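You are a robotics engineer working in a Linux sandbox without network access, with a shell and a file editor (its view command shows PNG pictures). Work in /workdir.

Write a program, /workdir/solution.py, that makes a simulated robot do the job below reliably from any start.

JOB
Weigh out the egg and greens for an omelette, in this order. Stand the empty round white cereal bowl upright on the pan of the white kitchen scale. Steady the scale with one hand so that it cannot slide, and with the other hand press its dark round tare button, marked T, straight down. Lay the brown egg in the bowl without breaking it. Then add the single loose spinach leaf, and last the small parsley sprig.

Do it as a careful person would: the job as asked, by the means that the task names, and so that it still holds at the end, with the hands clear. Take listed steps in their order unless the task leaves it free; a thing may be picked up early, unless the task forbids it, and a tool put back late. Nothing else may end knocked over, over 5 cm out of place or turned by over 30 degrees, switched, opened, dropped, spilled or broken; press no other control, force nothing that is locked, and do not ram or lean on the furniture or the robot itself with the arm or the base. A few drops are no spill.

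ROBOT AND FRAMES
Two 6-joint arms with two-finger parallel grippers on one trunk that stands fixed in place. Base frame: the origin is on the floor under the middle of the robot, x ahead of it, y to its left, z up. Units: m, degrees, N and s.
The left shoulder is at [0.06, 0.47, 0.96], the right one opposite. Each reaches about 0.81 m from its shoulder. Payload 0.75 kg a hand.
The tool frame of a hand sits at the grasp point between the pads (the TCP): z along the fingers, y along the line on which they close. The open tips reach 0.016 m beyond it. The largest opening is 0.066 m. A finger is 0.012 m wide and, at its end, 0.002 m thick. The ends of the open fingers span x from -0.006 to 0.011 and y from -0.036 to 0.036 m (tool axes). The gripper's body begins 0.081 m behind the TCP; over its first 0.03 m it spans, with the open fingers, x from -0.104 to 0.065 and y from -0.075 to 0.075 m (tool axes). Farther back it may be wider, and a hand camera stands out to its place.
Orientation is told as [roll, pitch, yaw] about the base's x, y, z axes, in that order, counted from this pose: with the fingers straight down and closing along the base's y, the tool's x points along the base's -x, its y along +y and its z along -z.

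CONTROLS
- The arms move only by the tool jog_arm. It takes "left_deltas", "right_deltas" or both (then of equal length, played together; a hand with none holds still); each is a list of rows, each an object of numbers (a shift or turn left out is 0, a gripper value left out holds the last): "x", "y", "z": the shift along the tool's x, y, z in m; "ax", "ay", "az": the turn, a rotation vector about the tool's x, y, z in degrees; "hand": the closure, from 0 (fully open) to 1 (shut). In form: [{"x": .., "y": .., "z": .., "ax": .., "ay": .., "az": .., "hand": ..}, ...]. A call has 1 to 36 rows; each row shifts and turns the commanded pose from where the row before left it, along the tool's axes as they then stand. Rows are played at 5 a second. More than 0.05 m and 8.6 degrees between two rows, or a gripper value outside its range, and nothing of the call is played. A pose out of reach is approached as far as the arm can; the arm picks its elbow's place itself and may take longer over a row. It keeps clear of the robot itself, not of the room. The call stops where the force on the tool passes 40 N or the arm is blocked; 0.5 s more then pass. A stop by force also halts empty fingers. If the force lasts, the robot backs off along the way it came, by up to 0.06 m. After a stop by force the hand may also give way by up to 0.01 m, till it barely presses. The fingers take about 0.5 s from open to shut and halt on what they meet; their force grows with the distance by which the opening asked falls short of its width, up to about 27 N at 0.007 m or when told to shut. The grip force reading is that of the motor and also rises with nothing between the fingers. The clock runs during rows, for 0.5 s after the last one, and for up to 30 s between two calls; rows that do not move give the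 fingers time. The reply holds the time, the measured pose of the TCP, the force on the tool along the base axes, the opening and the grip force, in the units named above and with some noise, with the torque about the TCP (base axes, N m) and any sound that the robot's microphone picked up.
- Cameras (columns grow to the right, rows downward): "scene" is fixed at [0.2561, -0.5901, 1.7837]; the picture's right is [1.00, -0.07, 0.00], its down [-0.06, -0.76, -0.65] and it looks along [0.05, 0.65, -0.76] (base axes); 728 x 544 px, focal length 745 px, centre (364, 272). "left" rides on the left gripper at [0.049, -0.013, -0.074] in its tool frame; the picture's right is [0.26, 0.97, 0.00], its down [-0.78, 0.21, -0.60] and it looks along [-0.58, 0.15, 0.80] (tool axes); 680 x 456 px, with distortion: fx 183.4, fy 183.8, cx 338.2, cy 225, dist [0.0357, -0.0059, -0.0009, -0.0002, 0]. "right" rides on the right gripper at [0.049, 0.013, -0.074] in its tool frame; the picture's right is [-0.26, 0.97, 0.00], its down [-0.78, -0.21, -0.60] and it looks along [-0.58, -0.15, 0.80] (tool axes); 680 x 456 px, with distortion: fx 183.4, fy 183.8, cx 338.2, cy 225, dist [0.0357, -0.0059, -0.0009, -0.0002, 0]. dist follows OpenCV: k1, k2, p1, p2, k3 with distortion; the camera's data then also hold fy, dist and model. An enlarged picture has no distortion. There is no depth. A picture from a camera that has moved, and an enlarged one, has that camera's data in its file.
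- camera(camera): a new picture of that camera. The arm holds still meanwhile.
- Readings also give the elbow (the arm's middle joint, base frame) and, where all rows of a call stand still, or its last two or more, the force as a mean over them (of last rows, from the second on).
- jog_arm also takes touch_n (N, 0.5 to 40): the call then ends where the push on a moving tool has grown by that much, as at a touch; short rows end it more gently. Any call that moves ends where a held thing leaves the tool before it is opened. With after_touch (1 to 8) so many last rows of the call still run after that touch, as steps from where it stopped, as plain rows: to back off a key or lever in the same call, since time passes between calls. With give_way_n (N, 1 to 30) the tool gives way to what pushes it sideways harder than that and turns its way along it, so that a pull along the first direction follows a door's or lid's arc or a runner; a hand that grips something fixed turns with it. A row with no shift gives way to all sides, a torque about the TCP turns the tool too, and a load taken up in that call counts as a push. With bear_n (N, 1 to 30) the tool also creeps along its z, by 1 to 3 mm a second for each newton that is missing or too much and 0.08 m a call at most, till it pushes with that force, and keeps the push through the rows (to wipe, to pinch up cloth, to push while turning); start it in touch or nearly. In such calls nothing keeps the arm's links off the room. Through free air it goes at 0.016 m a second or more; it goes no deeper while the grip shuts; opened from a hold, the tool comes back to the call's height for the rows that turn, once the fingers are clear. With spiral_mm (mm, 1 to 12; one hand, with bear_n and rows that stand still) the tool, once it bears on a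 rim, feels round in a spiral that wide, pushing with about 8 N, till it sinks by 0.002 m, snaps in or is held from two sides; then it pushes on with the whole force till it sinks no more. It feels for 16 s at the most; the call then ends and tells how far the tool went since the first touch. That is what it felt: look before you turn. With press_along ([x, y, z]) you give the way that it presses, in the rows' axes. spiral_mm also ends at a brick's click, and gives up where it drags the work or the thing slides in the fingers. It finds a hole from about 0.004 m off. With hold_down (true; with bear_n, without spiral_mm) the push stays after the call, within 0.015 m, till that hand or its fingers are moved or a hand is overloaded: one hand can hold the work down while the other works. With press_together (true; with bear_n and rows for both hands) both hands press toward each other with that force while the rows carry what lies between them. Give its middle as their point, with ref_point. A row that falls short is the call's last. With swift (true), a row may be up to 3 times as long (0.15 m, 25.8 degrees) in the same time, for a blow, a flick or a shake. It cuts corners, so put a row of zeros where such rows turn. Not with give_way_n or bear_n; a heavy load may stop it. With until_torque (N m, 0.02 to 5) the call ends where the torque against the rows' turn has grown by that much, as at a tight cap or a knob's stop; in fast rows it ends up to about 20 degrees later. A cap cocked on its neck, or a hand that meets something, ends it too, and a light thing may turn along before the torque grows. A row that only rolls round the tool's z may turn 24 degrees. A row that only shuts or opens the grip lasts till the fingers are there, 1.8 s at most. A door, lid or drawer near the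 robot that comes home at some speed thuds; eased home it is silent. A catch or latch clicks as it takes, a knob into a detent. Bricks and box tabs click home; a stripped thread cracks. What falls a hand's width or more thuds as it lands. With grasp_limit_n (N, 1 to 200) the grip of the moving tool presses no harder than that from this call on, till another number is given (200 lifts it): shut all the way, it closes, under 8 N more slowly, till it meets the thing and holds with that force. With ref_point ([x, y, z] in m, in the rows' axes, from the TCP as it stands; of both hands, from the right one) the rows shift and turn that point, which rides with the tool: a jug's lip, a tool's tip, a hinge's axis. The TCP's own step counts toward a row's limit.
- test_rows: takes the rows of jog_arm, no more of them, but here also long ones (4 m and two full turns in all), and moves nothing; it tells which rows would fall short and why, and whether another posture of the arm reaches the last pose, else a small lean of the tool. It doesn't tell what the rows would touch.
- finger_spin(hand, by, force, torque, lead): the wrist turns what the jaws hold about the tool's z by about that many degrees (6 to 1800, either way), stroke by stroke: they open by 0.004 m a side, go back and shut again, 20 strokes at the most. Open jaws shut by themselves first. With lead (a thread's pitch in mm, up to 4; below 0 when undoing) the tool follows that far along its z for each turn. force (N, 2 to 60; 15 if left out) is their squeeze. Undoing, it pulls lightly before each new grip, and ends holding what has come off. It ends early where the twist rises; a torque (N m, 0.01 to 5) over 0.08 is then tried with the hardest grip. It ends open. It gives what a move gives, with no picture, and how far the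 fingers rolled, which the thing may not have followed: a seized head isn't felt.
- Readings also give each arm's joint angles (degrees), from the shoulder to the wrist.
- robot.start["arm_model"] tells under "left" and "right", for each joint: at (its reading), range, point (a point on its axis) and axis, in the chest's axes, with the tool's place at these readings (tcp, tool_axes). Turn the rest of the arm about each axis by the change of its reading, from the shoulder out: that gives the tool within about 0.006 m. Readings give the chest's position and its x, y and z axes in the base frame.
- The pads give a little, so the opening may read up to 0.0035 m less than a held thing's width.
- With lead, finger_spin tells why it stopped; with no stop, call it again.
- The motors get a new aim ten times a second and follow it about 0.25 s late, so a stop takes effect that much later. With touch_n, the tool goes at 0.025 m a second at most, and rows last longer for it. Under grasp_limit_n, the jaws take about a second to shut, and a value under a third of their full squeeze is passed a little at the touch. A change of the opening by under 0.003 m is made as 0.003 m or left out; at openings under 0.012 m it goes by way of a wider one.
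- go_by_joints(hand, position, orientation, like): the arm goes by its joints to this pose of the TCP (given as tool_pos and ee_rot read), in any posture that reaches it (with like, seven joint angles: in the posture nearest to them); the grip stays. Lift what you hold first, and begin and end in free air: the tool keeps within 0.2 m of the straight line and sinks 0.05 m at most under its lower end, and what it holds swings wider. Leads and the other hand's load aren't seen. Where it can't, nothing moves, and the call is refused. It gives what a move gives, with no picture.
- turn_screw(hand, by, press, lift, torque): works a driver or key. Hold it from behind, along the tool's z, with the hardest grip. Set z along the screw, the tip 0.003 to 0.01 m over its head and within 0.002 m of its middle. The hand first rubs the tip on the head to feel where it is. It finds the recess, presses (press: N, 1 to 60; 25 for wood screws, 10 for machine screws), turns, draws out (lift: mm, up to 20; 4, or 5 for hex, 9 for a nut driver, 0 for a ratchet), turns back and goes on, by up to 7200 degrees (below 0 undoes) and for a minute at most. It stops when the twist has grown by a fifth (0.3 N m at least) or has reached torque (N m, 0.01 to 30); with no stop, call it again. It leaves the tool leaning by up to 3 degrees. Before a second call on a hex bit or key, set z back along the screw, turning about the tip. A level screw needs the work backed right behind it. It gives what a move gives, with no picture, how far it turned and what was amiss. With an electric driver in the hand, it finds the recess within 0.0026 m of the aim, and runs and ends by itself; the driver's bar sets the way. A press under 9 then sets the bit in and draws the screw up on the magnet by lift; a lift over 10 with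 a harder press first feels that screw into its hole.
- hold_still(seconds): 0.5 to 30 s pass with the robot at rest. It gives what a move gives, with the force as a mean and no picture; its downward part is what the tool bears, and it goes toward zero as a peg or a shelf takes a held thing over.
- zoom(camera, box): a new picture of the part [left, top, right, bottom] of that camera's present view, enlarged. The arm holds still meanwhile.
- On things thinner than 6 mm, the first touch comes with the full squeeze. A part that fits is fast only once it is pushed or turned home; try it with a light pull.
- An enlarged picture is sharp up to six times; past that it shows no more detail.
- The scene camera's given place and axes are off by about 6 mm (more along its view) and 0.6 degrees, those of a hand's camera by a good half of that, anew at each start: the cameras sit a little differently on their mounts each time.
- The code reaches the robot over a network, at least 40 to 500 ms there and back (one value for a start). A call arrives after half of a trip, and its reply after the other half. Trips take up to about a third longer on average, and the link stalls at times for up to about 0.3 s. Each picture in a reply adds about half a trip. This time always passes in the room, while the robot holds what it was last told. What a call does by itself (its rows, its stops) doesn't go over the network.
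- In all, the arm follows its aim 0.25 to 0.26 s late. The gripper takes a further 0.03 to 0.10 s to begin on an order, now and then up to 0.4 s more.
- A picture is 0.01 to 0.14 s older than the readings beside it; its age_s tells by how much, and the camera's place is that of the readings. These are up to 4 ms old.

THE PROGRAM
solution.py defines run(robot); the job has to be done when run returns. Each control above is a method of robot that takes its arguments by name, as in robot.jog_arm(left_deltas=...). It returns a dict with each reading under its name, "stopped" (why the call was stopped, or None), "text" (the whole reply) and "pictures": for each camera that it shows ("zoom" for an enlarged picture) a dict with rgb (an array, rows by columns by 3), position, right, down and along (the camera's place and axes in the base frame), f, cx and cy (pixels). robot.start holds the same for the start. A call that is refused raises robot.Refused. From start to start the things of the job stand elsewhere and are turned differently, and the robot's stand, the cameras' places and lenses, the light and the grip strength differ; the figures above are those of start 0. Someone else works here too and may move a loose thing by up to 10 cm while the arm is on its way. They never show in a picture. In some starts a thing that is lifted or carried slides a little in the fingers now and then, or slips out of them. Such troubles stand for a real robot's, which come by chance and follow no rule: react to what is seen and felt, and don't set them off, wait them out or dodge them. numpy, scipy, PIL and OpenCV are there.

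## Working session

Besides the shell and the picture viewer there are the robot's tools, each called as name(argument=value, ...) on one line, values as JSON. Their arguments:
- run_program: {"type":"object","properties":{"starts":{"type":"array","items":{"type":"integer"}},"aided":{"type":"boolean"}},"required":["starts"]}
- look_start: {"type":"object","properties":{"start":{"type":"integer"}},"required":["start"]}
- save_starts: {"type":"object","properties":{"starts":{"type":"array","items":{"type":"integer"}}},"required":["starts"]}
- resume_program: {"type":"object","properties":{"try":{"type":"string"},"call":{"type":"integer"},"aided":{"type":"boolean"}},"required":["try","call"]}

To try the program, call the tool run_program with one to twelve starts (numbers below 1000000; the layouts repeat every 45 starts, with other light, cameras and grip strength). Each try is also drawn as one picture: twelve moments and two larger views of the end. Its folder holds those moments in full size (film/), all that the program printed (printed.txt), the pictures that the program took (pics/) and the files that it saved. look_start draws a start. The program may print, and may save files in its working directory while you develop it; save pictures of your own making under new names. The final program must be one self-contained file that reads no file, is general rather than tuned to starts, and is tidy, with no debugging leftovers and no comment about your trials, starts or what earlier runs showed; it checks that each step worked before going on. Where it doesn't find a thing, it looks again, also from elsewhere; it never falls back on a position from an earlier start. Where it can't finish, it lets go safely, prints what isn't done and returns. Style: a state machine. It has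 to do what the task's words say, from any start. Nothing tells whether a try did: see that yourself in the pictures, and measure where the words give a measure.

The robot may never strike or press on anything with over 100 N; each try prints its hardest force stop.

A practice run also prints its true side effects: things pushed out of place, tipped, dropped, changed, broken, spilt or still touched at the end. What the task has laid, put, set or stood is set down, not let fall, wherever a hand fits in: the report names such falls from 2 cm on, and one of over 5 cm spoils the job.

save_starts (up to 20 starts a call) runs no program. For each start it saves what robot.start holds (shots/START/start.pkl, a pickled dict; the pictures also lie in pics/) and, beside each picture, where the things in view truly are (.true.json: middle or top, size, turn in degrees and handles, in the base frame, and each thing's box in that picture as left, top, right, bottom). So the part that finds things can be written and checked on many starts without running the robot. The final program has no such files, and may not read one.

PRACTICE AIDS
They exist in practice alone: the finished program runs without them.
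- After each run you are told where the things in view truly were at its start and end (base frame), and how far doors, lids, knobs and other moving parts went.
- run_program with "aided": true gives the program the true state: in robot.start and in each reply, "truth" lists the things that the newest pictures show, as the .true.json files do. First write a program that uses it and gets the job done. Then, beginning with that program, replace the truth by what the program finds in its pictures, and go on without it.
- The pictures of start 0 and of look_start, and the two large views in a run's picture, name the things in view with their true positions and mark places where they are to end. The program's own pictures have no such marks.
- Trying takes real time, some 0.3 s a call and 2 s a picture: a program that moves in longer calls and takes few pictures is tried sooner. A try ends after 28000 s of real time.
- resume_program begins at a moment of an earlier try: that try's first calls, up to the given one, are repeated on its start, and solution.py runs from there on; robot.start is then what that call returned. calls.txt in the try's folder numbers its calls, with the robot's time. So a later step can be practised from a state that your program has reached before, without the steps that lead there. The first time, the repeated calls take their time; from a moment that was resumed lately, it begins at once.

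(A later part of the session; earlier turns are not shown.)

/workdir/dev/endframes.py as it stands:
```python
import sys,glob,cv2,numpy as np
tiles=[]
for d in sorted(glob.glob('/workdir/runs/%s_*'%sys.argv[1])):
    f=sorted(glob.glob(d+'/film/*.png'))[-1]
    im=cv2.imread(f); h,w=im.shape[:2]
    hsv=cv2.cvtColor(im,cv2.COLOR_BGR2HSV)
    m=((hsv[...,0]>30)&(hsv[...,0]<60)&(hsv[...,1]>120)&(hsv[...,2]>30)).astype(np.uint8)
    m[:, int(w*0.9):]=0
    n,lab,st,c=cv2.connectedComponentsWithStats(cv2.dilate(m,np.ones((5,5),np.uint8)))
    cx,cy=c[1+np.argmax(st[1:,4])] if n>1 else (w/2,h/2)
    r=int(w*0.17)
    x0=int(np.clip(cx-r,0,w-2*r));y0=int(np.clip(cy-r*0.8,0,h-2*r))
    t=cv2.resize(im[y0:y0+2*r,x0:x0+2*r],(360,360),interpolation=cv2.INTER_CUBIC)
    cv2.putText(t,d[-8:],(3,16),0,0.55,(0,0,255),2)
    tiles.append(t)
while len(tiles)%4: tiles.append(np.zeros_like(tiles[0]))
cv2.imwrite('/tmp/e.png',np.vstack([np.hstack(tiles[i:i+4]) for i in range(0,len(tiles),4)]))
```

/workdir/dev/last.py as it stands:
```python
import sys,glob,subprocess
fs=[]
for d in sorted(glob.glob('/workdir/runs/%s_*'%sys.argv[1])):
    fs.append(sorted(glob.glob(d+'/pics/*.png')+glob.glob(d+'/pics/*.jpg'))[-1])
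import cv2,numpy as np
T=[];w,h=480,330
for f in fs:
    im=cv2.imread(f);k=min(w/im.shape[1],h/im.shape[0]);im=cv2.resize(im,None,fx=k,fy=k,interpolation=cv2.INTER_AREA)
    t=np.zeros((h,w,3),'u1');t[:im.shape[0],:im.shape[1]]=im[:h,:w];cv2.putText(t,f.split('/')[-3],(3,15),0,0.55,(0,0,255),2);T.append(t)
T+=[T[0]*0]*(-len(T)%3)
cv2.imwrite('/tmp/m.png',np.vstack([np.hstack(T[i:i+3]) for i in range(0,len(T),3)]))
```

View /tmp/m075.png

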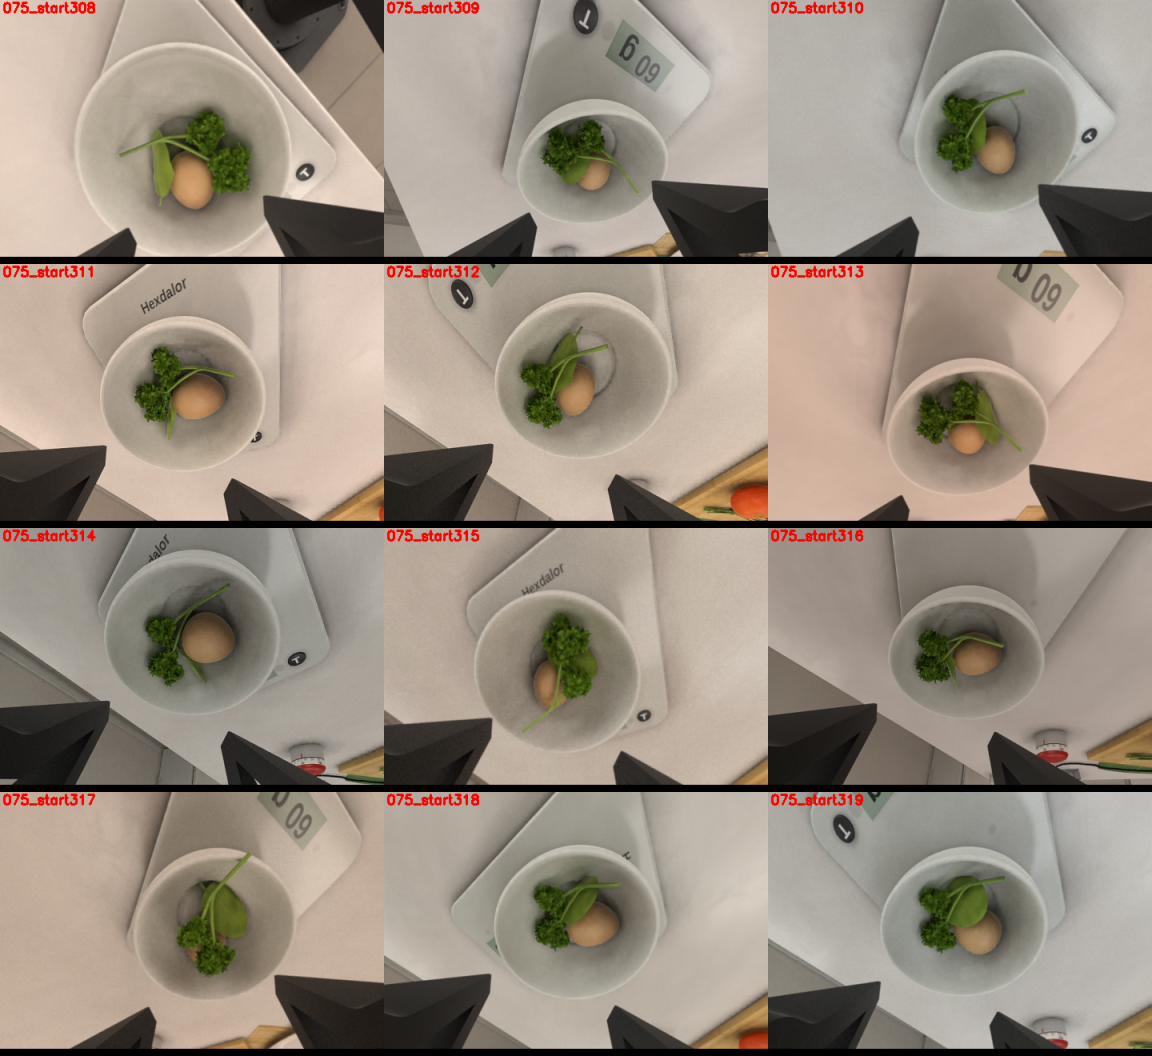

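View /tmp/e.png

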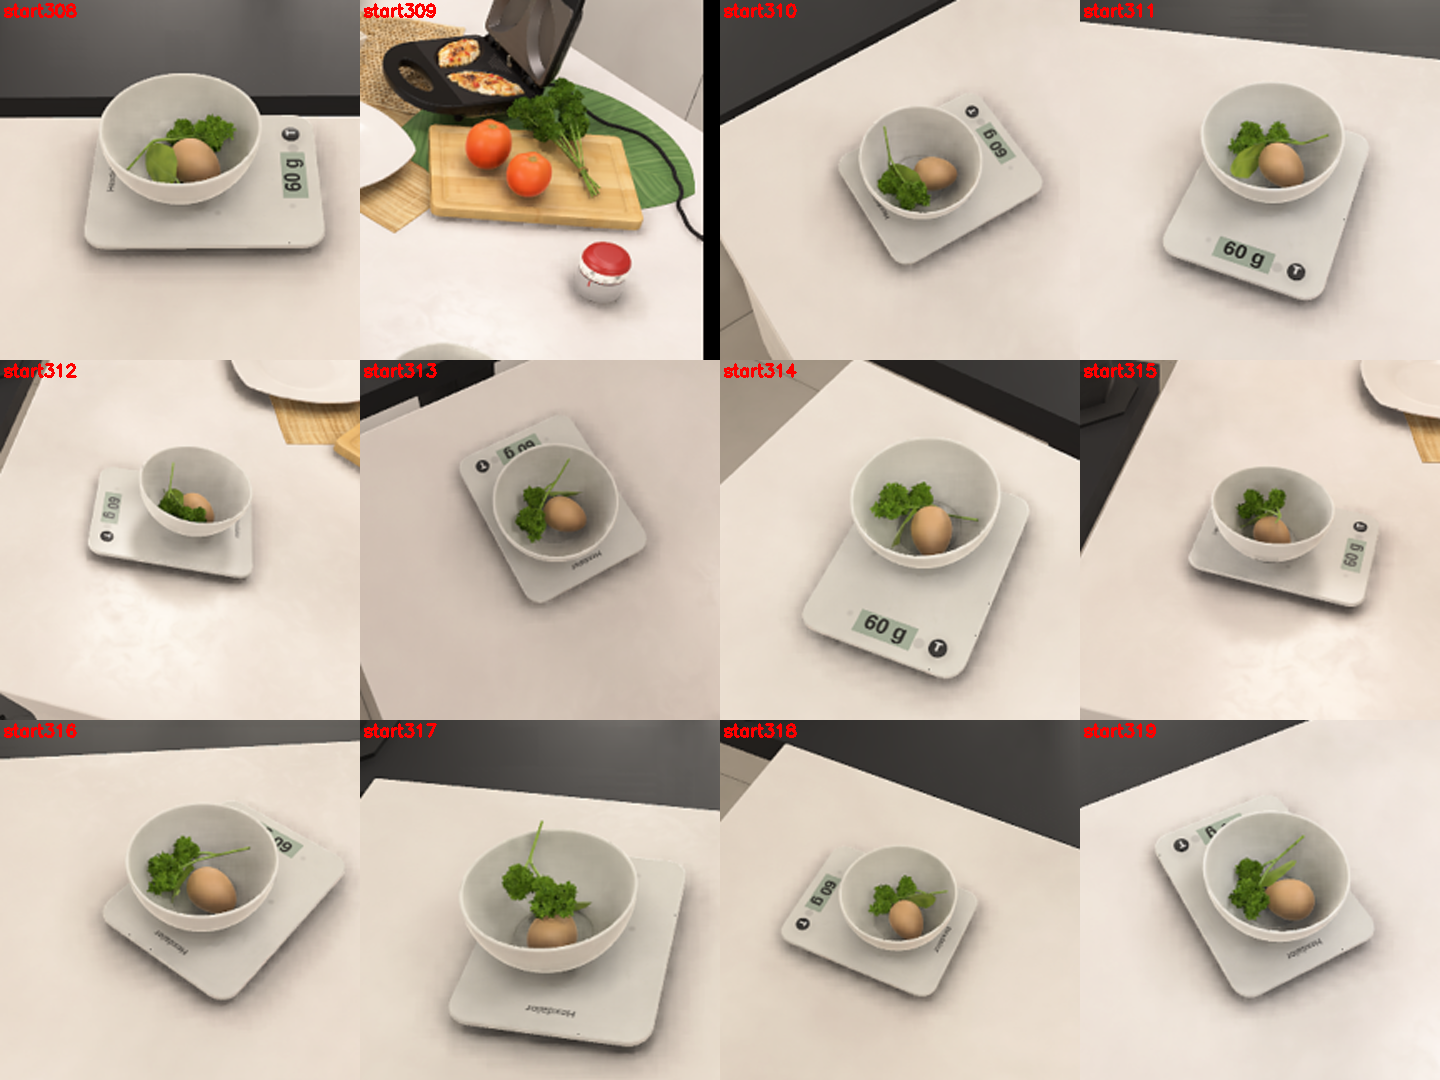

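run_program(starts=[320,321,322,323,324,325,326,327,328,329,330,331])

```text
start 320: the program ran to its end; ended at 264 s after 174 calls; force stops 0; side effects: none; picture: runs/076_start320/film.png
truly, at the start (base frame, m): cereal bowl middle [0.433, 0.142, 0.934], turned -8.0 degrees; kitchen scale pan top [0.459, -0.065, 0.918], turned -91.0 degrees; kitchen scale middle [0.441, -0.065, 0.909], turned -91.0 degrees; kitchen scale tare button middle [0.354, -0.119, 0.919], slid to -0.0 (shut 0.0, open 0.002); egg middle [0.425, -0.261, 0.919], turned -101.0 degrees; spinach leaf middle [0.327, -0.252, 0.904], turned 106.0 degrees; parsley sprig middle [0.286, 0.12, 0.921], turned -67.0 degrees; top right island drawer middle [0.477, -0.03, 0.779], slid to 0.0 (shut 0.0, open 0.475)
truly, at the end (base frame, m): cereal bowl middle [0.464, -0.073, 0.952], turned -23.0 degrees; kitchen scale pan top [0.459, -0.065, 0.918], turned -91.0 degrees; kitchen scale middle [0.441, -0.065, 0.909], turned -91.0 degrees; kitchen scale tare button middle [0.354, -0.119, 0.919], slid to -0.0 (shut 0.0, open 0.002); egg middle [0.478, -0.064, 0.945], turned -49.0 degrees; spinach leaf middle [0.456, -0.083, 0.95], turned 39.0 degrees; parsley sprig middle [0.441, -0.069, 0.971], turned 55.0 degrees; china garlic spoon middle [0.585, 0.595, 0.916], turned -59.0 degrees; square dinner plate middle [0.659, 0.402, 0.914], turned -83.0 degrees; china salt spoon middle [0.636, 0.619, 0.916], turned -57.0 degrees; mushroom slice middle [0.659, 0.686, 0.955], turned -180.0 degrees
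truly, parts that move: kitchen scale tare button slides from 0 (shut) to 2 (open) mm: -0 at the start, -0 to 2 on the way, -0 at the end; top right island drawer slides from 0 (shut) to 475 (open) mm: 0 at the start, 0 to 0 on the way, 0 at the end; second right island drawer slides from 0 (shut) to 475 (open) mm: 0 at the start, 0 to 0 on the way, 0 at the end; dial turns from 0 (shut) to 355 (open) degrees: 0 at the start, 0 to 0 on the way, 0 at the end
All done.

start 321: the program ran to its end; ended at 335 s after 221 calls; force stops 0; side effects: none; picture: runs/076_start321/film.png
truly, at the start (base frame, m): cereal bowl middle [0.417, 0.344, 0.934], turned 1.0 degrees; kitchen scale pan top [0.451, 0.1, 0.918], turned 93.0 degrees; kitchen scale middle [0.469, 0.101, 0.909], turned 93.0 degrees; kitchen scale tare button middle [0.552, 0.16, 0.919], slid to -0.0 (shut 0.0, open 0.002); egg middle [0.422, -0.044, 0.919], turned 178.0 degrees; spinach leaf middle [0.269, -0.109, 0.904], turned 16.0 degrees; parsley sprig middle [0.271, 0.308, 0.921], turned -72.0 degrees
truly, at the end (base frame, m): cereal bowl middle [0.454, 0.098, 0.952], turned -32.0 degrees; kitchen scale pan top [0.451, 0.1, 0.918], turned 93.0 degrees; kitchen scale middle [0.469, 0.101, 0.909], turned 93.0 degrees; kitchen scale tare button middle [0.552, 0.16, 0.919], slid to -0.0 (shut 0.0, open 0.002); egg middle [0.452, 0.09, 0.945], turned -170.0 degrees; spinach leaf middle [0.443, 0.12, 0.946], turned 17.0 degrees; parsley sprig middle [0.473, 0.09, 0.984], turned 67.0 degrees; square dinner plate middle [0.659, 0.553, 0.914], turned -83.0 degrees
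truly, parts that move: kitchen scale tare button slides from 0 (shut) to 2 (open) mm: -0 at the start, -0 to 2 on the way, -0 at the end; top right island drawer slides from 0 (shut) to 475 (open) mm: 0 at the start, 0 to 0 on the way, 0 at the end; dial turns from 0 (shut) to 355 (open) degrees: 0 at the start, 0 to 0 on the way, 0 at the end; second right island drawer slides from 0 (shut) to 475 (open) mm: 0 at the start, 0 to 0 on the way, 0 at the end
While standing the bowl on the scale: it is no longer where it was.
All done.

start 322: the program ran to its end; ended at 320 s after 207 calls; force stops 0; side effects: none; picture: runs/076_start322/film.png
truly, at the start (base frame, m): cereal bowl middle [0.359, 0.38, 0.934], turned 10.0 degrees; kitchen scale pan top [0.424, 0.013, 0.918], turned 91.0 degrees; kitchen scale middle [0.442, 0.013, 0.909], turned 91.0 degrees; kitchen scale tare button middle [0.527, 0.069, 0.919], slid to -0.0 (shut 0.0, open 0.002); egg middle [0.423, -0.131, 0.919], turned -50.0 degrees; spinach leaf middle [0.264, -0.144, 0.904], turned -45.0 degrees; parsley sprig middle [0.392, 0.201, 0.921], turned -32.0 degrees
truly, at the end (base frame, m): cereal bowl middle [0.418, 0.004, 0.952], turned -24.0 degrees; kitchen scale pan top [0.424, 0.013, 0.918], turned 91.0 degrees; kitchen scale middle [0.442, 0.013, 0.909], turned 91.0 degrees; kitchen scale tare button middle [0.527, 0.069, 0.919], slid to -0.0 (shut 0.0, open 0.002); egg middle [0.424, 0.014, 0.945], turned -63.0 degrees; spinach leaf middle [0.427, -0.013, 0.946], turned 170.0 degrees; parsley sprig middle [0.402, -0.012, 0.969], turned 121.0 degrees; square dinner plate middle [0.659, 0.503, 0.914], turned -83.0 degrees
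truly, parts that move: kitchen scale tare button slides from 0 (shut) to 2 (open) mm: -0 at the start, -0 to 2 on the way, -0 at the end; top right island drawer slides from 0 (shut) to 475 (open) mm: 0 at the start, 0 to 0 on the way, 0 at the end; dial turns from 0 (shut) to 355 (open) degrees: 0 at the start, 0 to 0 on the way, 0 at the end; second right island drawer slides from 0 (shut) to 475 (open) mm: 0 at the start, 0 to 0 on the way, 0 at the end; third right island drawer slides from 0 (shut) to 475 (open) mm: 0 at the start, 0 to 0 on the way, 0 at the end
While standing the bowl on the scale: it slid in the fingers.
All done.

start 323: the program ran to its end; ended at 264 s after 181 calls; force stops 0; side effects: none; picture: runs/076_start323/film.png
truly, at the start (base frame, m): cereal bowl middle [0.312, 0.237, 0.934], turned 106.0 degrees; kitchen scale pan top [0.468, -0.06, 0.918], turned -90.0 degrees; kitchen scale middle [0.45, -0.06, 0.909], turned -90.0 degrees; kitchen scale tare button middle [0.364, -0.115, 0.919], slid to -0.0 (shut 0.0, open 0.002); egg middle [0.55, -0.242, 0.919], turned 147.0 degrees; spinach leaf middle [0.305, -0.309, 0.904], turned -173.0 degrees; parsley sprig middle [0.276, -0.024, 0.921], turned -85.0 degrees; top right island drawer middle [0.477, -0.03, 0.779], slid to 0.0 (shut 0.0, open 0.475)
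truly, at the end (base frame, m): cereal bowl middle [0.474, -0.069, 0.952], turned 95.0 degrees; kitchen scale pan top [0.468, -0.06, 0.918], turned -90.0 degrees; kitchen scale middle [0.45, -0.06, 0.909], turned -90.0 degrees; kitchen scale tare button middle [0.364, -0.115, 0.919], slid to -0.0 (shut 0.0, open 0.002); egg middle [0.487, -0.057, 0.945], turned 129.0 degrees; spinach leaf middle [0.484, -0.088, 0.946], turned 172.0 degrees; parsley sprig middle [0.476, -0.043, 0.984], turned -115.0 degrees; china garlic spoon middle [0.585, 0.595, 0.916], turned -59.0 degrees; square dinner plate middle [0.659, 0.402, 0.914], turned -83.0 degrees; china salt spoon middle [0.636, 0.619, 0.916], turned -57.0 degrees
truly, parts that move: kitchen scale tare button slides from 0 (shut) to 2 (open) mm: -0 at the start, -0 to 2 on the way, -0 at the end; top right island drawer slides from 0 (shut) to 475 (open) mm: 0 at the start, 0 to 0 on the way, 0 at the end; second right island drawer slides from 0 (shut) to 475 (open) mm: 0 at the start, 0 to 0 on the way, 0 at the end; dial turns from 0 (shut) to 355 (open) degrees: 0 at the start, 0 to 0 on the way, 0 at the end
All done.

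start 324: the program ran to its end; ended at 264 s after 176 calls; force stops 0; side effects: none; picture: runs/076_start324/film.png
truly, at the start (base frame, m): cereal bowl middle [0.394, 0.254, 0.934], turned -56.0 degrees; kitchen scale pan top [0.518, -0.06, 0.918], turned -90.0 degrees; kitchen scale middle [0.5, -0.06, 0.909], turned -90.0 degrees; kitchen scale tare button middle [0.414, -0.115, 0.919], slid to -0.0 (shut 0.0, open 0.002); egg middle [0.469, -0.254, 0.919], turned -112.0 degrees; spinach leaf middle [0.479, -0.221, 0.904], turned 105.0 degrees; parsley sprig middle [0.324, 0.065, 0.921], turned 107.0 degrees
truly, at the end (base frame, m): cereal bowl middle [0.499, -0.035, 0.952], turned -61.0 degrees; kitchen scale pan top [0.518, -0.06, 0.918], turned -90.0 degrees; kitchen scale middle [0.5, -0.06, 0.909], turned -90.0 degrees; kitchen scale tare button middle [0.414, -0.115, 0.919], slid to -0.0 (shut 0.0, open 0.002); egg middle [0.508, -0.021, 0.945], turned 161.0 degrees; spinach leaf middle [0.481, -0.049, 0.953], turned 41.0 degrees; parsley sprig middle [0.517, -0.037, 0.979], turned 176.0 degrees; china garlic spoon middle [0.635, 0.595, 0.916], turned -59.0 degrees
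truly, parts that move: kitchen scale tare button slides from 0 (shut) to 2 (open) mm: -0 at the start, -0 to 2 on the way, -0 at the end; top right island drawer slides from 0 (shut) to 475 (open) mm: 0 at the start, 0 to 0 on the way, 0 at the end; second right island drawer slides from 0 (shut) to 475 (open) mm: 0 at the start, 0 to 0 on the way, 0 at the end; dial turns from 0 (shut) to 355 (open) degrees: 0 at the start, 0 to 0 on the way, 0 at the end
While standing the bowl on the scale: it is no longer where it was.
All done.

start 325: the program ran to its end; ended at 308 s after 174 calls; force stops 0; side effects: none; picture: runs/076_start325/film.png
truly, at the start (base frame, m): cereal bowl middle [0.43, 0.15, 0.934], turned -90.0 degrees; kitchen scale pan top [0.468, -0.06, 0.918], turned -90.0 degrees; kitchen scale middle [0.45, -0.06, 0.909], turned -90.0 degrees; kitchen scale tare button middle [0.364, -0.115, 0.919], slid to -0.0 (shut 0.0, open 0.002); egg middle [0.284, -0.315, 0.919], turned -34.0 degrees; spinach leaf middle [0.276, -0.09, 0.904], turned -111.0 degrees; parsley sprig middle [0.283, 0.164, 0.921], turned 136.0 degrees; top right island drawer middle [0.477, -0.03, 0.779], slid to 0.0 (shut 0.0, open 0.475)
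truly, at the end (base frame, m): cereal bowl middle [0.466, -0.055, 0.952], turned -103.0 degrees; kitchen scale pan top [0.468, -0.06, 0.918], turned -90.0 degrees; kitchen scale middle [0.45, -0.06, 0.909], turned -90.0 degrees; kitchen scale tare button middle [0.364, -0.115, 0.919], slid to -0.0 (shut 0.0, open 0.002); egg middle [0.48, -0.044, 0.945], turned -51.0 degrees; spinach leaf middle [0.477, -0.075, 0.947], turned 161.0 degrees; parsley sprig middle [0.456, -0.054, 0.96], turned 57.0 degrees; square dinner plate middle [0.659, 0.402, 0.914], turned -83.0 degrees; china salt spoon middle [0.636, 0.619, 0.916], turned -57.0 degrees; mushroom slice middle [0.659, 0.686, 0.955], turned -180.0 degrees; mushroom slice middle [0.667, 0.684, 0.962], turned -27.0 degrees
truly, parts that move: kitchen scale tare button slides from 0 (shut) to 2 (open) mm: -0 at the start, -0 to 2 on the way, -0 at the end; top right island drawer slides from 0 (shut) to 475 (open) mm: 0 at the start, 0 to 0 on the way, 0 at the end; second right island drawer slides from 0 (shut) to 475 (open) mm: 0 at the start, 0 to 0 on the way, 0 at the end; dial turns from 0 (shut) to 355 (open) degrees: 0 at the start, 0 to 0 on the way, 0 at the end
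All done.

start 326: the program ran to its end; ended at 356 s after 178 calls; force stops 0; side effects: none; picture: runs/076_start326/film.png
truly, at the start (base frame, m): cereal bowl middle [0.48, 0.2, 0.934], turned -90.0 degrees; kitchen scale pan top [0.48, -0.023, 0.918], turned 89.0 degrees; kitchen scale middle [0.498, -0.023, 0.909], turned 89.0 degrees; kitchen scale tare button middle [0.585, 0.03, 0.919], slid to -0.0 (shut 0.0, open 0.002); egg middle [0.517, -0.15, 0.919], turned -132.0 degrees; spinach leaf middle [0.319, -0.173, 0.904], turned -128.0 degrees; parsley sprig middle [0.344, 0.259, 0.921], turned 86.0 degrees
truly, at the end (base frame, m): cereal bowl middle [0.479, -0.037, 0.952], turned -103.0 degrees; kitchen scale pan top [0.48, -0.023, 0.918], turned 89.0 degrees; kitchen scale middle [0.498, -0.023, 0.909], turned 89.0 degrees; kitchen scale tare button middle [0.585, 0.03, 0.919], slid to -0.0 (shut 0.0, open 0.002); egg middle [0.493, -0.021, 0.946], turned 173.0 degrees; spinach leaf middle [0.466, -0.04, 0.947], turned -107.0 degrees; parsley sprig middle [0.472, -0.042, 0.959], turned 63.0 degrees; china garlic spoon middle [0.635, 0.645, 0.916], turned -59.0 degrees
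truly, parts that move: kitchen scale tare button slides from 0 (shut) to 2 (open) mm: -0 at the start, -0 to 2 on the way, -0 at the end; top right island drawer slides from 0 (shut) to 475 (open) mm: 0 at the start, 0 to 0 on the way, 0 at the end; dial turns from 0 (shut) to 355 (open) degrees: 0 at the start, 0 to 0 on the way, 0 at the end; second right island drawer slides from 0 (shut) to 475 (open) mm: 0 at the start, 0 to 0 on the way, 0 at the end; third right island drawer slides from 0 (shut) to 475 (open) mm: 0 at the start, 0 to 0 on the way, 0 at the end
All done.

start 327: the program ran to its end; ended at 367 s after 239 calls; force stops 0; side effects: none; picture: runs/076_start327/film.png
truly, at the start (base frame, m): cereal bowl middle [0.426, 0.329, 0.934], turned 23.0 degrees; kitchen scale pan top [0.564, 0.067, 0.918], turned -91.0 degrees; kitchen scale middle [0.546, 0.067, 0.909], turned -91.0 degrees; kitchen scale tare button middle [0.459, 0.013, 0.919], slid to -0.0 (shut 0.0, open 0.002); egg middle [0.504, -0.144, 0.919], turned -146.0 degrees; spinach leaf middle [0.361, -0.159, 0.904], turned 55.0 degrees; parsley sprig middle [0.37, 0.102, 0.921], turned -112.0 degrees
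truly, at the end (base frame, m): cereal bowl middle [0.565, 0.069, 0.952], turned 7.0 degrees; kitchen scale pan top [0.564, 0.067, 0.918], turned -91.0 degrees; kitchen scale middle [0.546, 0.067, 0.909], turned -91.0 degrees; kitchen scale tare button middle [0.459, 0.013, 0.919], slid to -0.0 (shut 0.0, open 0.002); egg middle [0.574, 0.062, 0.945], turned -134.0 degrees; spinach leaf middle [0.544, 0.06, 0.945], turned 116.0 degrees; parsley sprig middle [0.567, 0.026, 0.979], turned -157.0 degrees
truly, parts that move: kitchen scale tare button slides from 0 (shut) to 2 (open) mm: -0 at the start, -0 to 2 on the way, -0 at the end; top right island drawer slides from 0 (shut) to 475 (open) mm: 0 at the start, 0 to 0 on the way, 0 at the end; dial turns from 0 (shut) to 355 (open) degrees: 0 at the start, 0 to 0 on the way, 0 at the end; second right island drawer slides from 0 (shut) to 475 (open) mm: 0 at the start, 0 to 0 on the way, 0 at the end
While adding the spinach leaf: the right arm was stopped in row 15 (right hand): the held thing left the tool.
All done.

start 328: the program ran to its end; ended at 276 s after 170 calls; force stops 0; side effects: none; picture: runs/076_start328/film.png
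truly, at the start (base frame, m): cereal bowl middle [0.45, 0.202, 0.934], turned -7.0 degrees; kitchen scale pan top [0.471, -0.048, 0.918], turned 180.0 degrees; kitchen scale middle [0.471, -0.03, 0.909], turned 180.0 degrees; kitchen scale tare button middle [0.416, 0.056, 0.919], slid to -0.0 (shut 0.0, open 0.002); egg middle [0.299, -0.203, 0.919], turned -22.0 degrees; spinach leaf middle [0.318, -0.077, 0.904], turned -102.0 degrees; parsley sprig middle [0.296, 0.261, 0.921], turned 171.0 degrees; top right island drawer middle [0.477, 0.07, 0.779], slid to 0.0 (shut 0.0, open 0.475)
truly, at the end (base frame, m): cereal bowl middle [0.475, -0.052, 0.952], turned -23.0 degrees; kitchen scale pan top [0.471, -0.048, 0.918], turned -180.0 degrees; kitchen scale middle [0.471, -0.03, 0.909], turned -180.0 degrees; kitchen scale tare button middle [0.416, 0.056, 0.919], slid to -0.0 (shut 0.0, open 0.002); egg middle [0.485, -0.038, 0.945], turned -50.0 degrees; spinach leaf middle [0.487, -0.068, 0.945], turned -139.0 degrees; parsley sprig middle [0.47, -0.073, 0.966], turned 90.0 degrees; square dinner plate middle [0.659, 0.503, 0.914], turned -83.0 degrees; china garlic spoon middle [0.585, 0.695, 0.916], turned -59.0 degrees
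truly, parts that move: kitchen scale tare button slides from 0 (shut) to 2 (open) mm: -0 at the start, -0 to 2 on the way, -0 at the end; top right island drawer slides from 0 (shut) to 475 (open) mm: 0 at the start, 0 to 0 on the way, 0 at the end; dial turns from 0 (shut) to 355 (open) degrees: 0 at the start, 0 to 0 on the way, 0 at the end; second right island drawer slides from 0 (shut) to 475 (open) mm: 0 at the start, 0 to 0 on the way, 0 at the end; third right island drawer slides from 0 (shut) to 475 (open) mm: 0 at the start, 0 to 0 on the way, 0 at the end
All done.

start 329: the program ran to its end; ended at 296 s after 180 calls; force stops 0; side effects: none; picture: runs/076_start329/film.png
truly, at the start (base frame, m): cereal bowl middle [0.357, 0.302, 0.934], turned -149.0 degrees; kitchen scale pan top [0.476, 0.008, 0.918], turned -90.0 degrees; kitchen scale middle [0.458, 0.008, 0.909], turned -90.0 degrees; kitchen scale tare button middle [0.372, -0.048, 0.919], slid to -0.0 (shut 0.0, open 0.002); egg middle [0.401, -0.177, 0.919], turned -111.0 degrees; spinach leaf middle [0.427, -0.144, 0.904], turned 70.0 degrees; parsley sprig middle [0.297, 0.131, 0.921], turned -89.0 degrees; top right island drawer middle [0.477, 0.02, 0.779], slid to 0.0 (shut 0.0, open 0.475)
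truly, at the end (base frame, m): cereal bowl middle [0.473, -0.004, 0.952], turned -180.0 degrees; kitchen scale pan top [0.476, 0.008, 0.918], turned -90.0 degrees; kitchen scale middle [0.458, 0.008, 0.909], turned -90.0 degrees; kitchen scale tare button middle [0.372, -0.048, 0.919], slid to -0.0 (shut 0.0, open 0.002); egg middle [0.483, 0.012, 0.945], turned -88.0 degrees; spinach leaf middle [0.471, -0.013, 0.944], turned 29.0 degrees; parsley sprig middle [0.461, -0.015, 0.966], turned 109.0 degrees; square dinner plate middle [0.659, 0.453, 0.914], turned -83.0 degrees
truly, parts that move: kitchen scale tare button slides from 0 (shut) to 2 (open) mm: -0 at the start, -0 to 2 on the way, -0 at the end; top right island drawer slides from 0 (shut) to 475 (open) mm: 0 at the start, 0 to 0 on the way, 0 at the end; second right island drawer slides from 0 (shut) to 475 (open) mm: 0 at the start, 0 to 0 on the way, 0 at the end; dial turns from 0 (shut) to 355 (open) degrees: 0 at the start, 0 to 0 on the way, 0 at the end
While standing the bowl on the scale: it is no longer where it was.
All done.

start 330: the program ran to its end; ended at 346 s after 217 calls; force stops 0; side effects: none; picture: runs/076_start330/film.png
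truly, at the start (base frame, m): cereal bowl middle [0.481, 0.144, 0.934], turned -73.0 degrees; kitchen scale pan top [0.535, -0.078, 0.918], turned -103.0 degrees; kitchen scale middle [0.517, -0.074, 0.909], turned -103.0 degrees; kitchen scale tare button middle [0.421, -0.108, 0.919], slid to -0.0 (shut 0.0, open 0.002); egg middle [0.511, -0.246, 0.919], turned 112.0 degrees; spinach leaf middle [0.313, -0.157, 0.904], turned 14.0 degrees; parsley sprig middle [0.327, 0.107, 0.921], turned -117.0 degrees
truly, at the end (base frame, m): cereal bowl middle [0.534, -0.083, 0.952], turned -113.0 degrees; kitchen scale pan top [0.535, -0.078, 0.918], turned -103.0 degrees; kitchen scale middle [0.517, -0.074, 0.909], turned -103.0 degrees; kitchen scale tare button middle [0.421, -0.108, 0.919], slid to -0.0 (shut 0.0, open 0.002); egg middle [0.547, -0.074, 0.945], turned 126.0 degrees; spinach leaf middle [0.52, -0.064, 0.946], turned 68.0 degrees; parsley sprig middle [0.531, -0.097, 0.973], turned 101.0 degrees; china garlic spoon middle [0.635, 0.645, 0.916], turned -59.0 degrees
truly, parts that move: kitchen scale tare button slides from 0 (shut) to 2 (open) mm: -0 at the start, -0 to 2 on the way, -0 at the end; top right island drawer slides from 0 (shut) to 475 (open) mm: 0 at the start, 0 to 0 on the way, 0 at the end; second right island drawer slides from 0 (shut) to 475 (open) mm: 0 at the start, 0 to 0 on the way, 0 at the end; dial turns from 0 (shut) to 355 (open) degrees: 0 at the start, 0 to 0 on the way, 0 at the end; third right island drawer slides from 0 (shut) to 475 (open) mm: 0 at the start, 0 to 0 on the way, 0 at the end
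All done.

start 331: the program ran to its end; ended at 380 s after 233 calls; force stops 0; side effects: none; picture: runs/076_start331/film.png
truly, at the start (base frame, m): cereal bowl middle [0.478, 0.307, 0.934], turned 89.0 degrees; kitchen scale pan top [0.502, 0.057, 0.918], turned 162.0 degrees; kitchen scale middle [0.508, 0.074, 0.909], turned 162.0 degrees; kitchen scale tare button middle [0.482, 0.173, 0.919], slid to -0.0 (shut 0.0, open 0.002); egg middle [0.542, -0.167, 0.919], turned 112.0 degrees; spinach leaf middle [0.331, -0.203, 0.904], turned -81.0 degrees; parsley sprig middle [0.318, 0.173, 0.921], turned 75.0 degrees
truly, at the end (base frame, m): cereal bowl middle [0.495, 0.056, 0.952], turned 66.0 degrees; kitchen scale pan top [0.503, 0.057, 0.918], turned 162.0 degrees; kitchen scale middle [0.508, 0.074, 0.909], turned 162.0 degrees; kitchen scale tare button middle [0.482, 0.173, 0.919], slid to -0.0 (shut 0.0, open 0.002); egg middle [0.507, 0.042, 0.945], turned 56.0 degrees; spinach leaf middle [0.473, 0.057, 0.943], turned -86.0 degrees; parsley sprig middle [0.501, 0.033, 0.985], turned 129.0 degrees
truly, parts that move: kitchen scale tare button slides from 0 (shut) to 2 (open) mm: -0 at the start, -0 to 2 on the way, -0 at the end; top right island drawer slides from 0 (shut) to 475 (open) mm: 0 at the start, 0 to 0 on the way, 0 at the end; dial turns from 0 (shut) to 355 (open) degrees: 0 at the start, 0 to 0 on the way, 0 at the end; second right island drawer slides from 0 (shut) to 475 (open) mm: 0 at the start, 0 to 0 on the way, 0 at the end
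All done.
```

```bash
cd /workdir && md5sum solution.py keep/final_e.py && python3 dev/last.py 076 && python3 dev/endframes.py 076 && python3 -c "
import cv2
for a,b in (('m','m076'),('e','e076')):
    im=cv2.imread(f'/tmp/{a}.png'); cv2.imwrite(f'/tmp/{b}.png',cv2.resize(im,None,fx=.75,fy=.75,interpolation=cv2.INTER_AREA))"; cat runs/07[456]_*/printed.txt | sed 's/in row [0-9]*//' | sort | uniq -c
```

```text
c03ece0c3785e3b1050c6feebd3fb8a6  solution.py
c03ece0c3785e3b1050c6feebd3fb8a6  keep/final_e.py
     34 All done.
      1 While adding the parsley sprig: the left arm was stopped  (left hand): the held thing left the tool.
      1 While adding the parsley sprig: the right arm was stopped  (right hand): the held thing left the tool.
      2 While adding the spinach leaf: the right arm was stopped  (right hand): the held thing left the tool.
      1 While laying the egg in the bowl: the right arm was stopped  (right hand): the force on the tool passed its limit at 40 N (the readings are from after the stop).
      4 While standing the bowl on the scale: it is no longer where it was.
      1 While standing the bowl on the scale: it slid in the fingers.
```

View /tmp/m076.png

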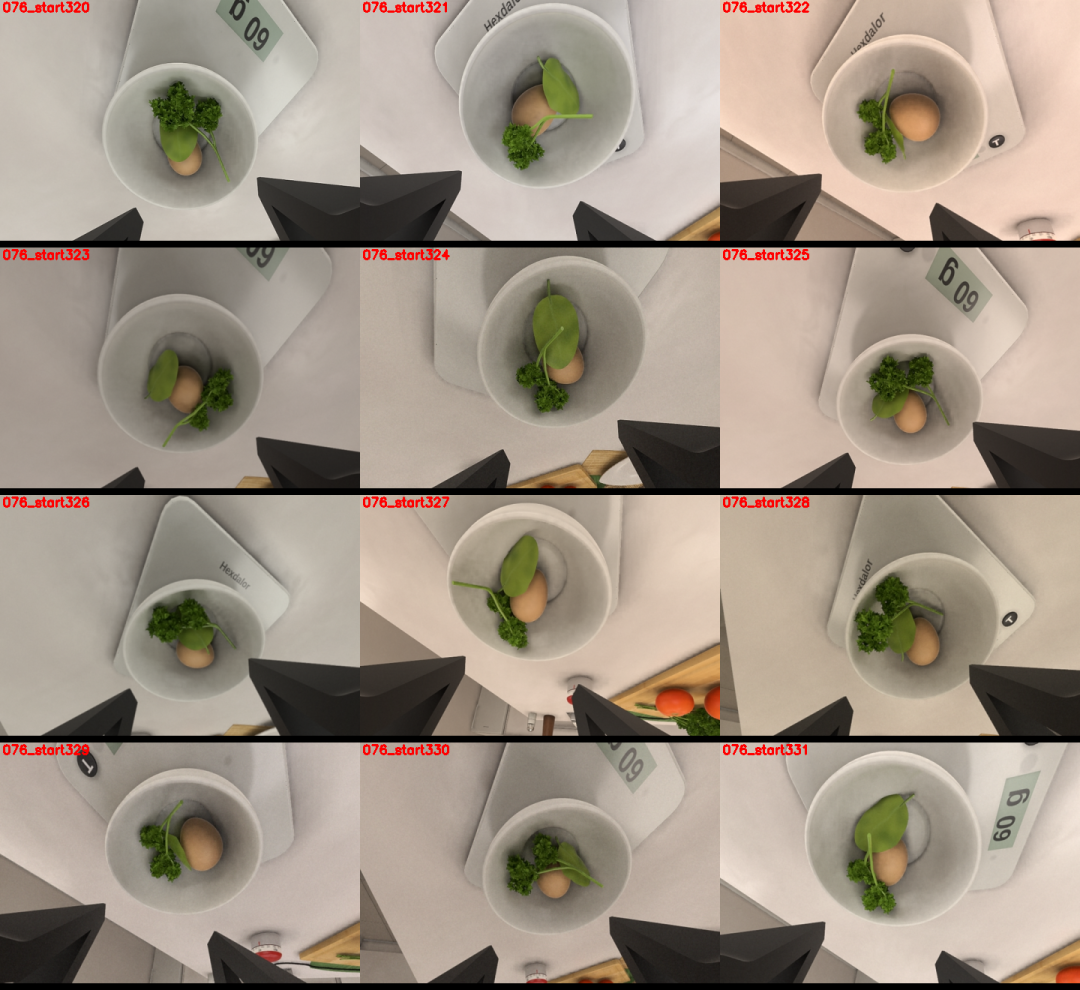

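View /tmp/e076.png

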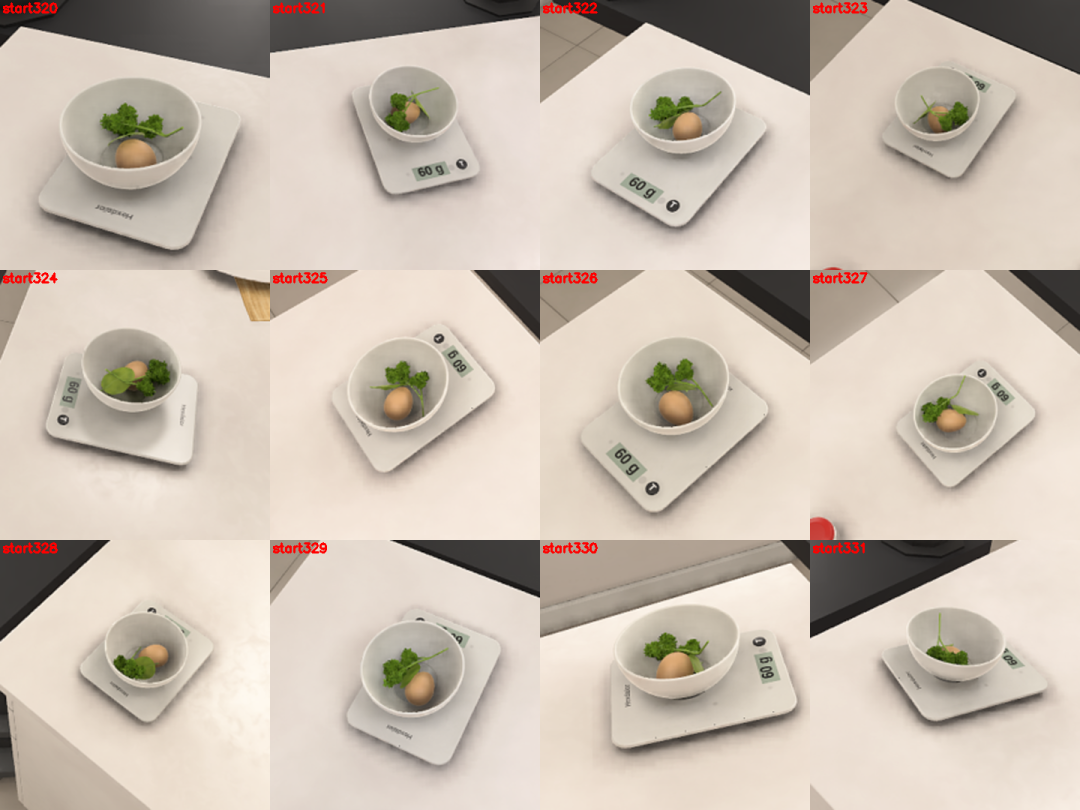

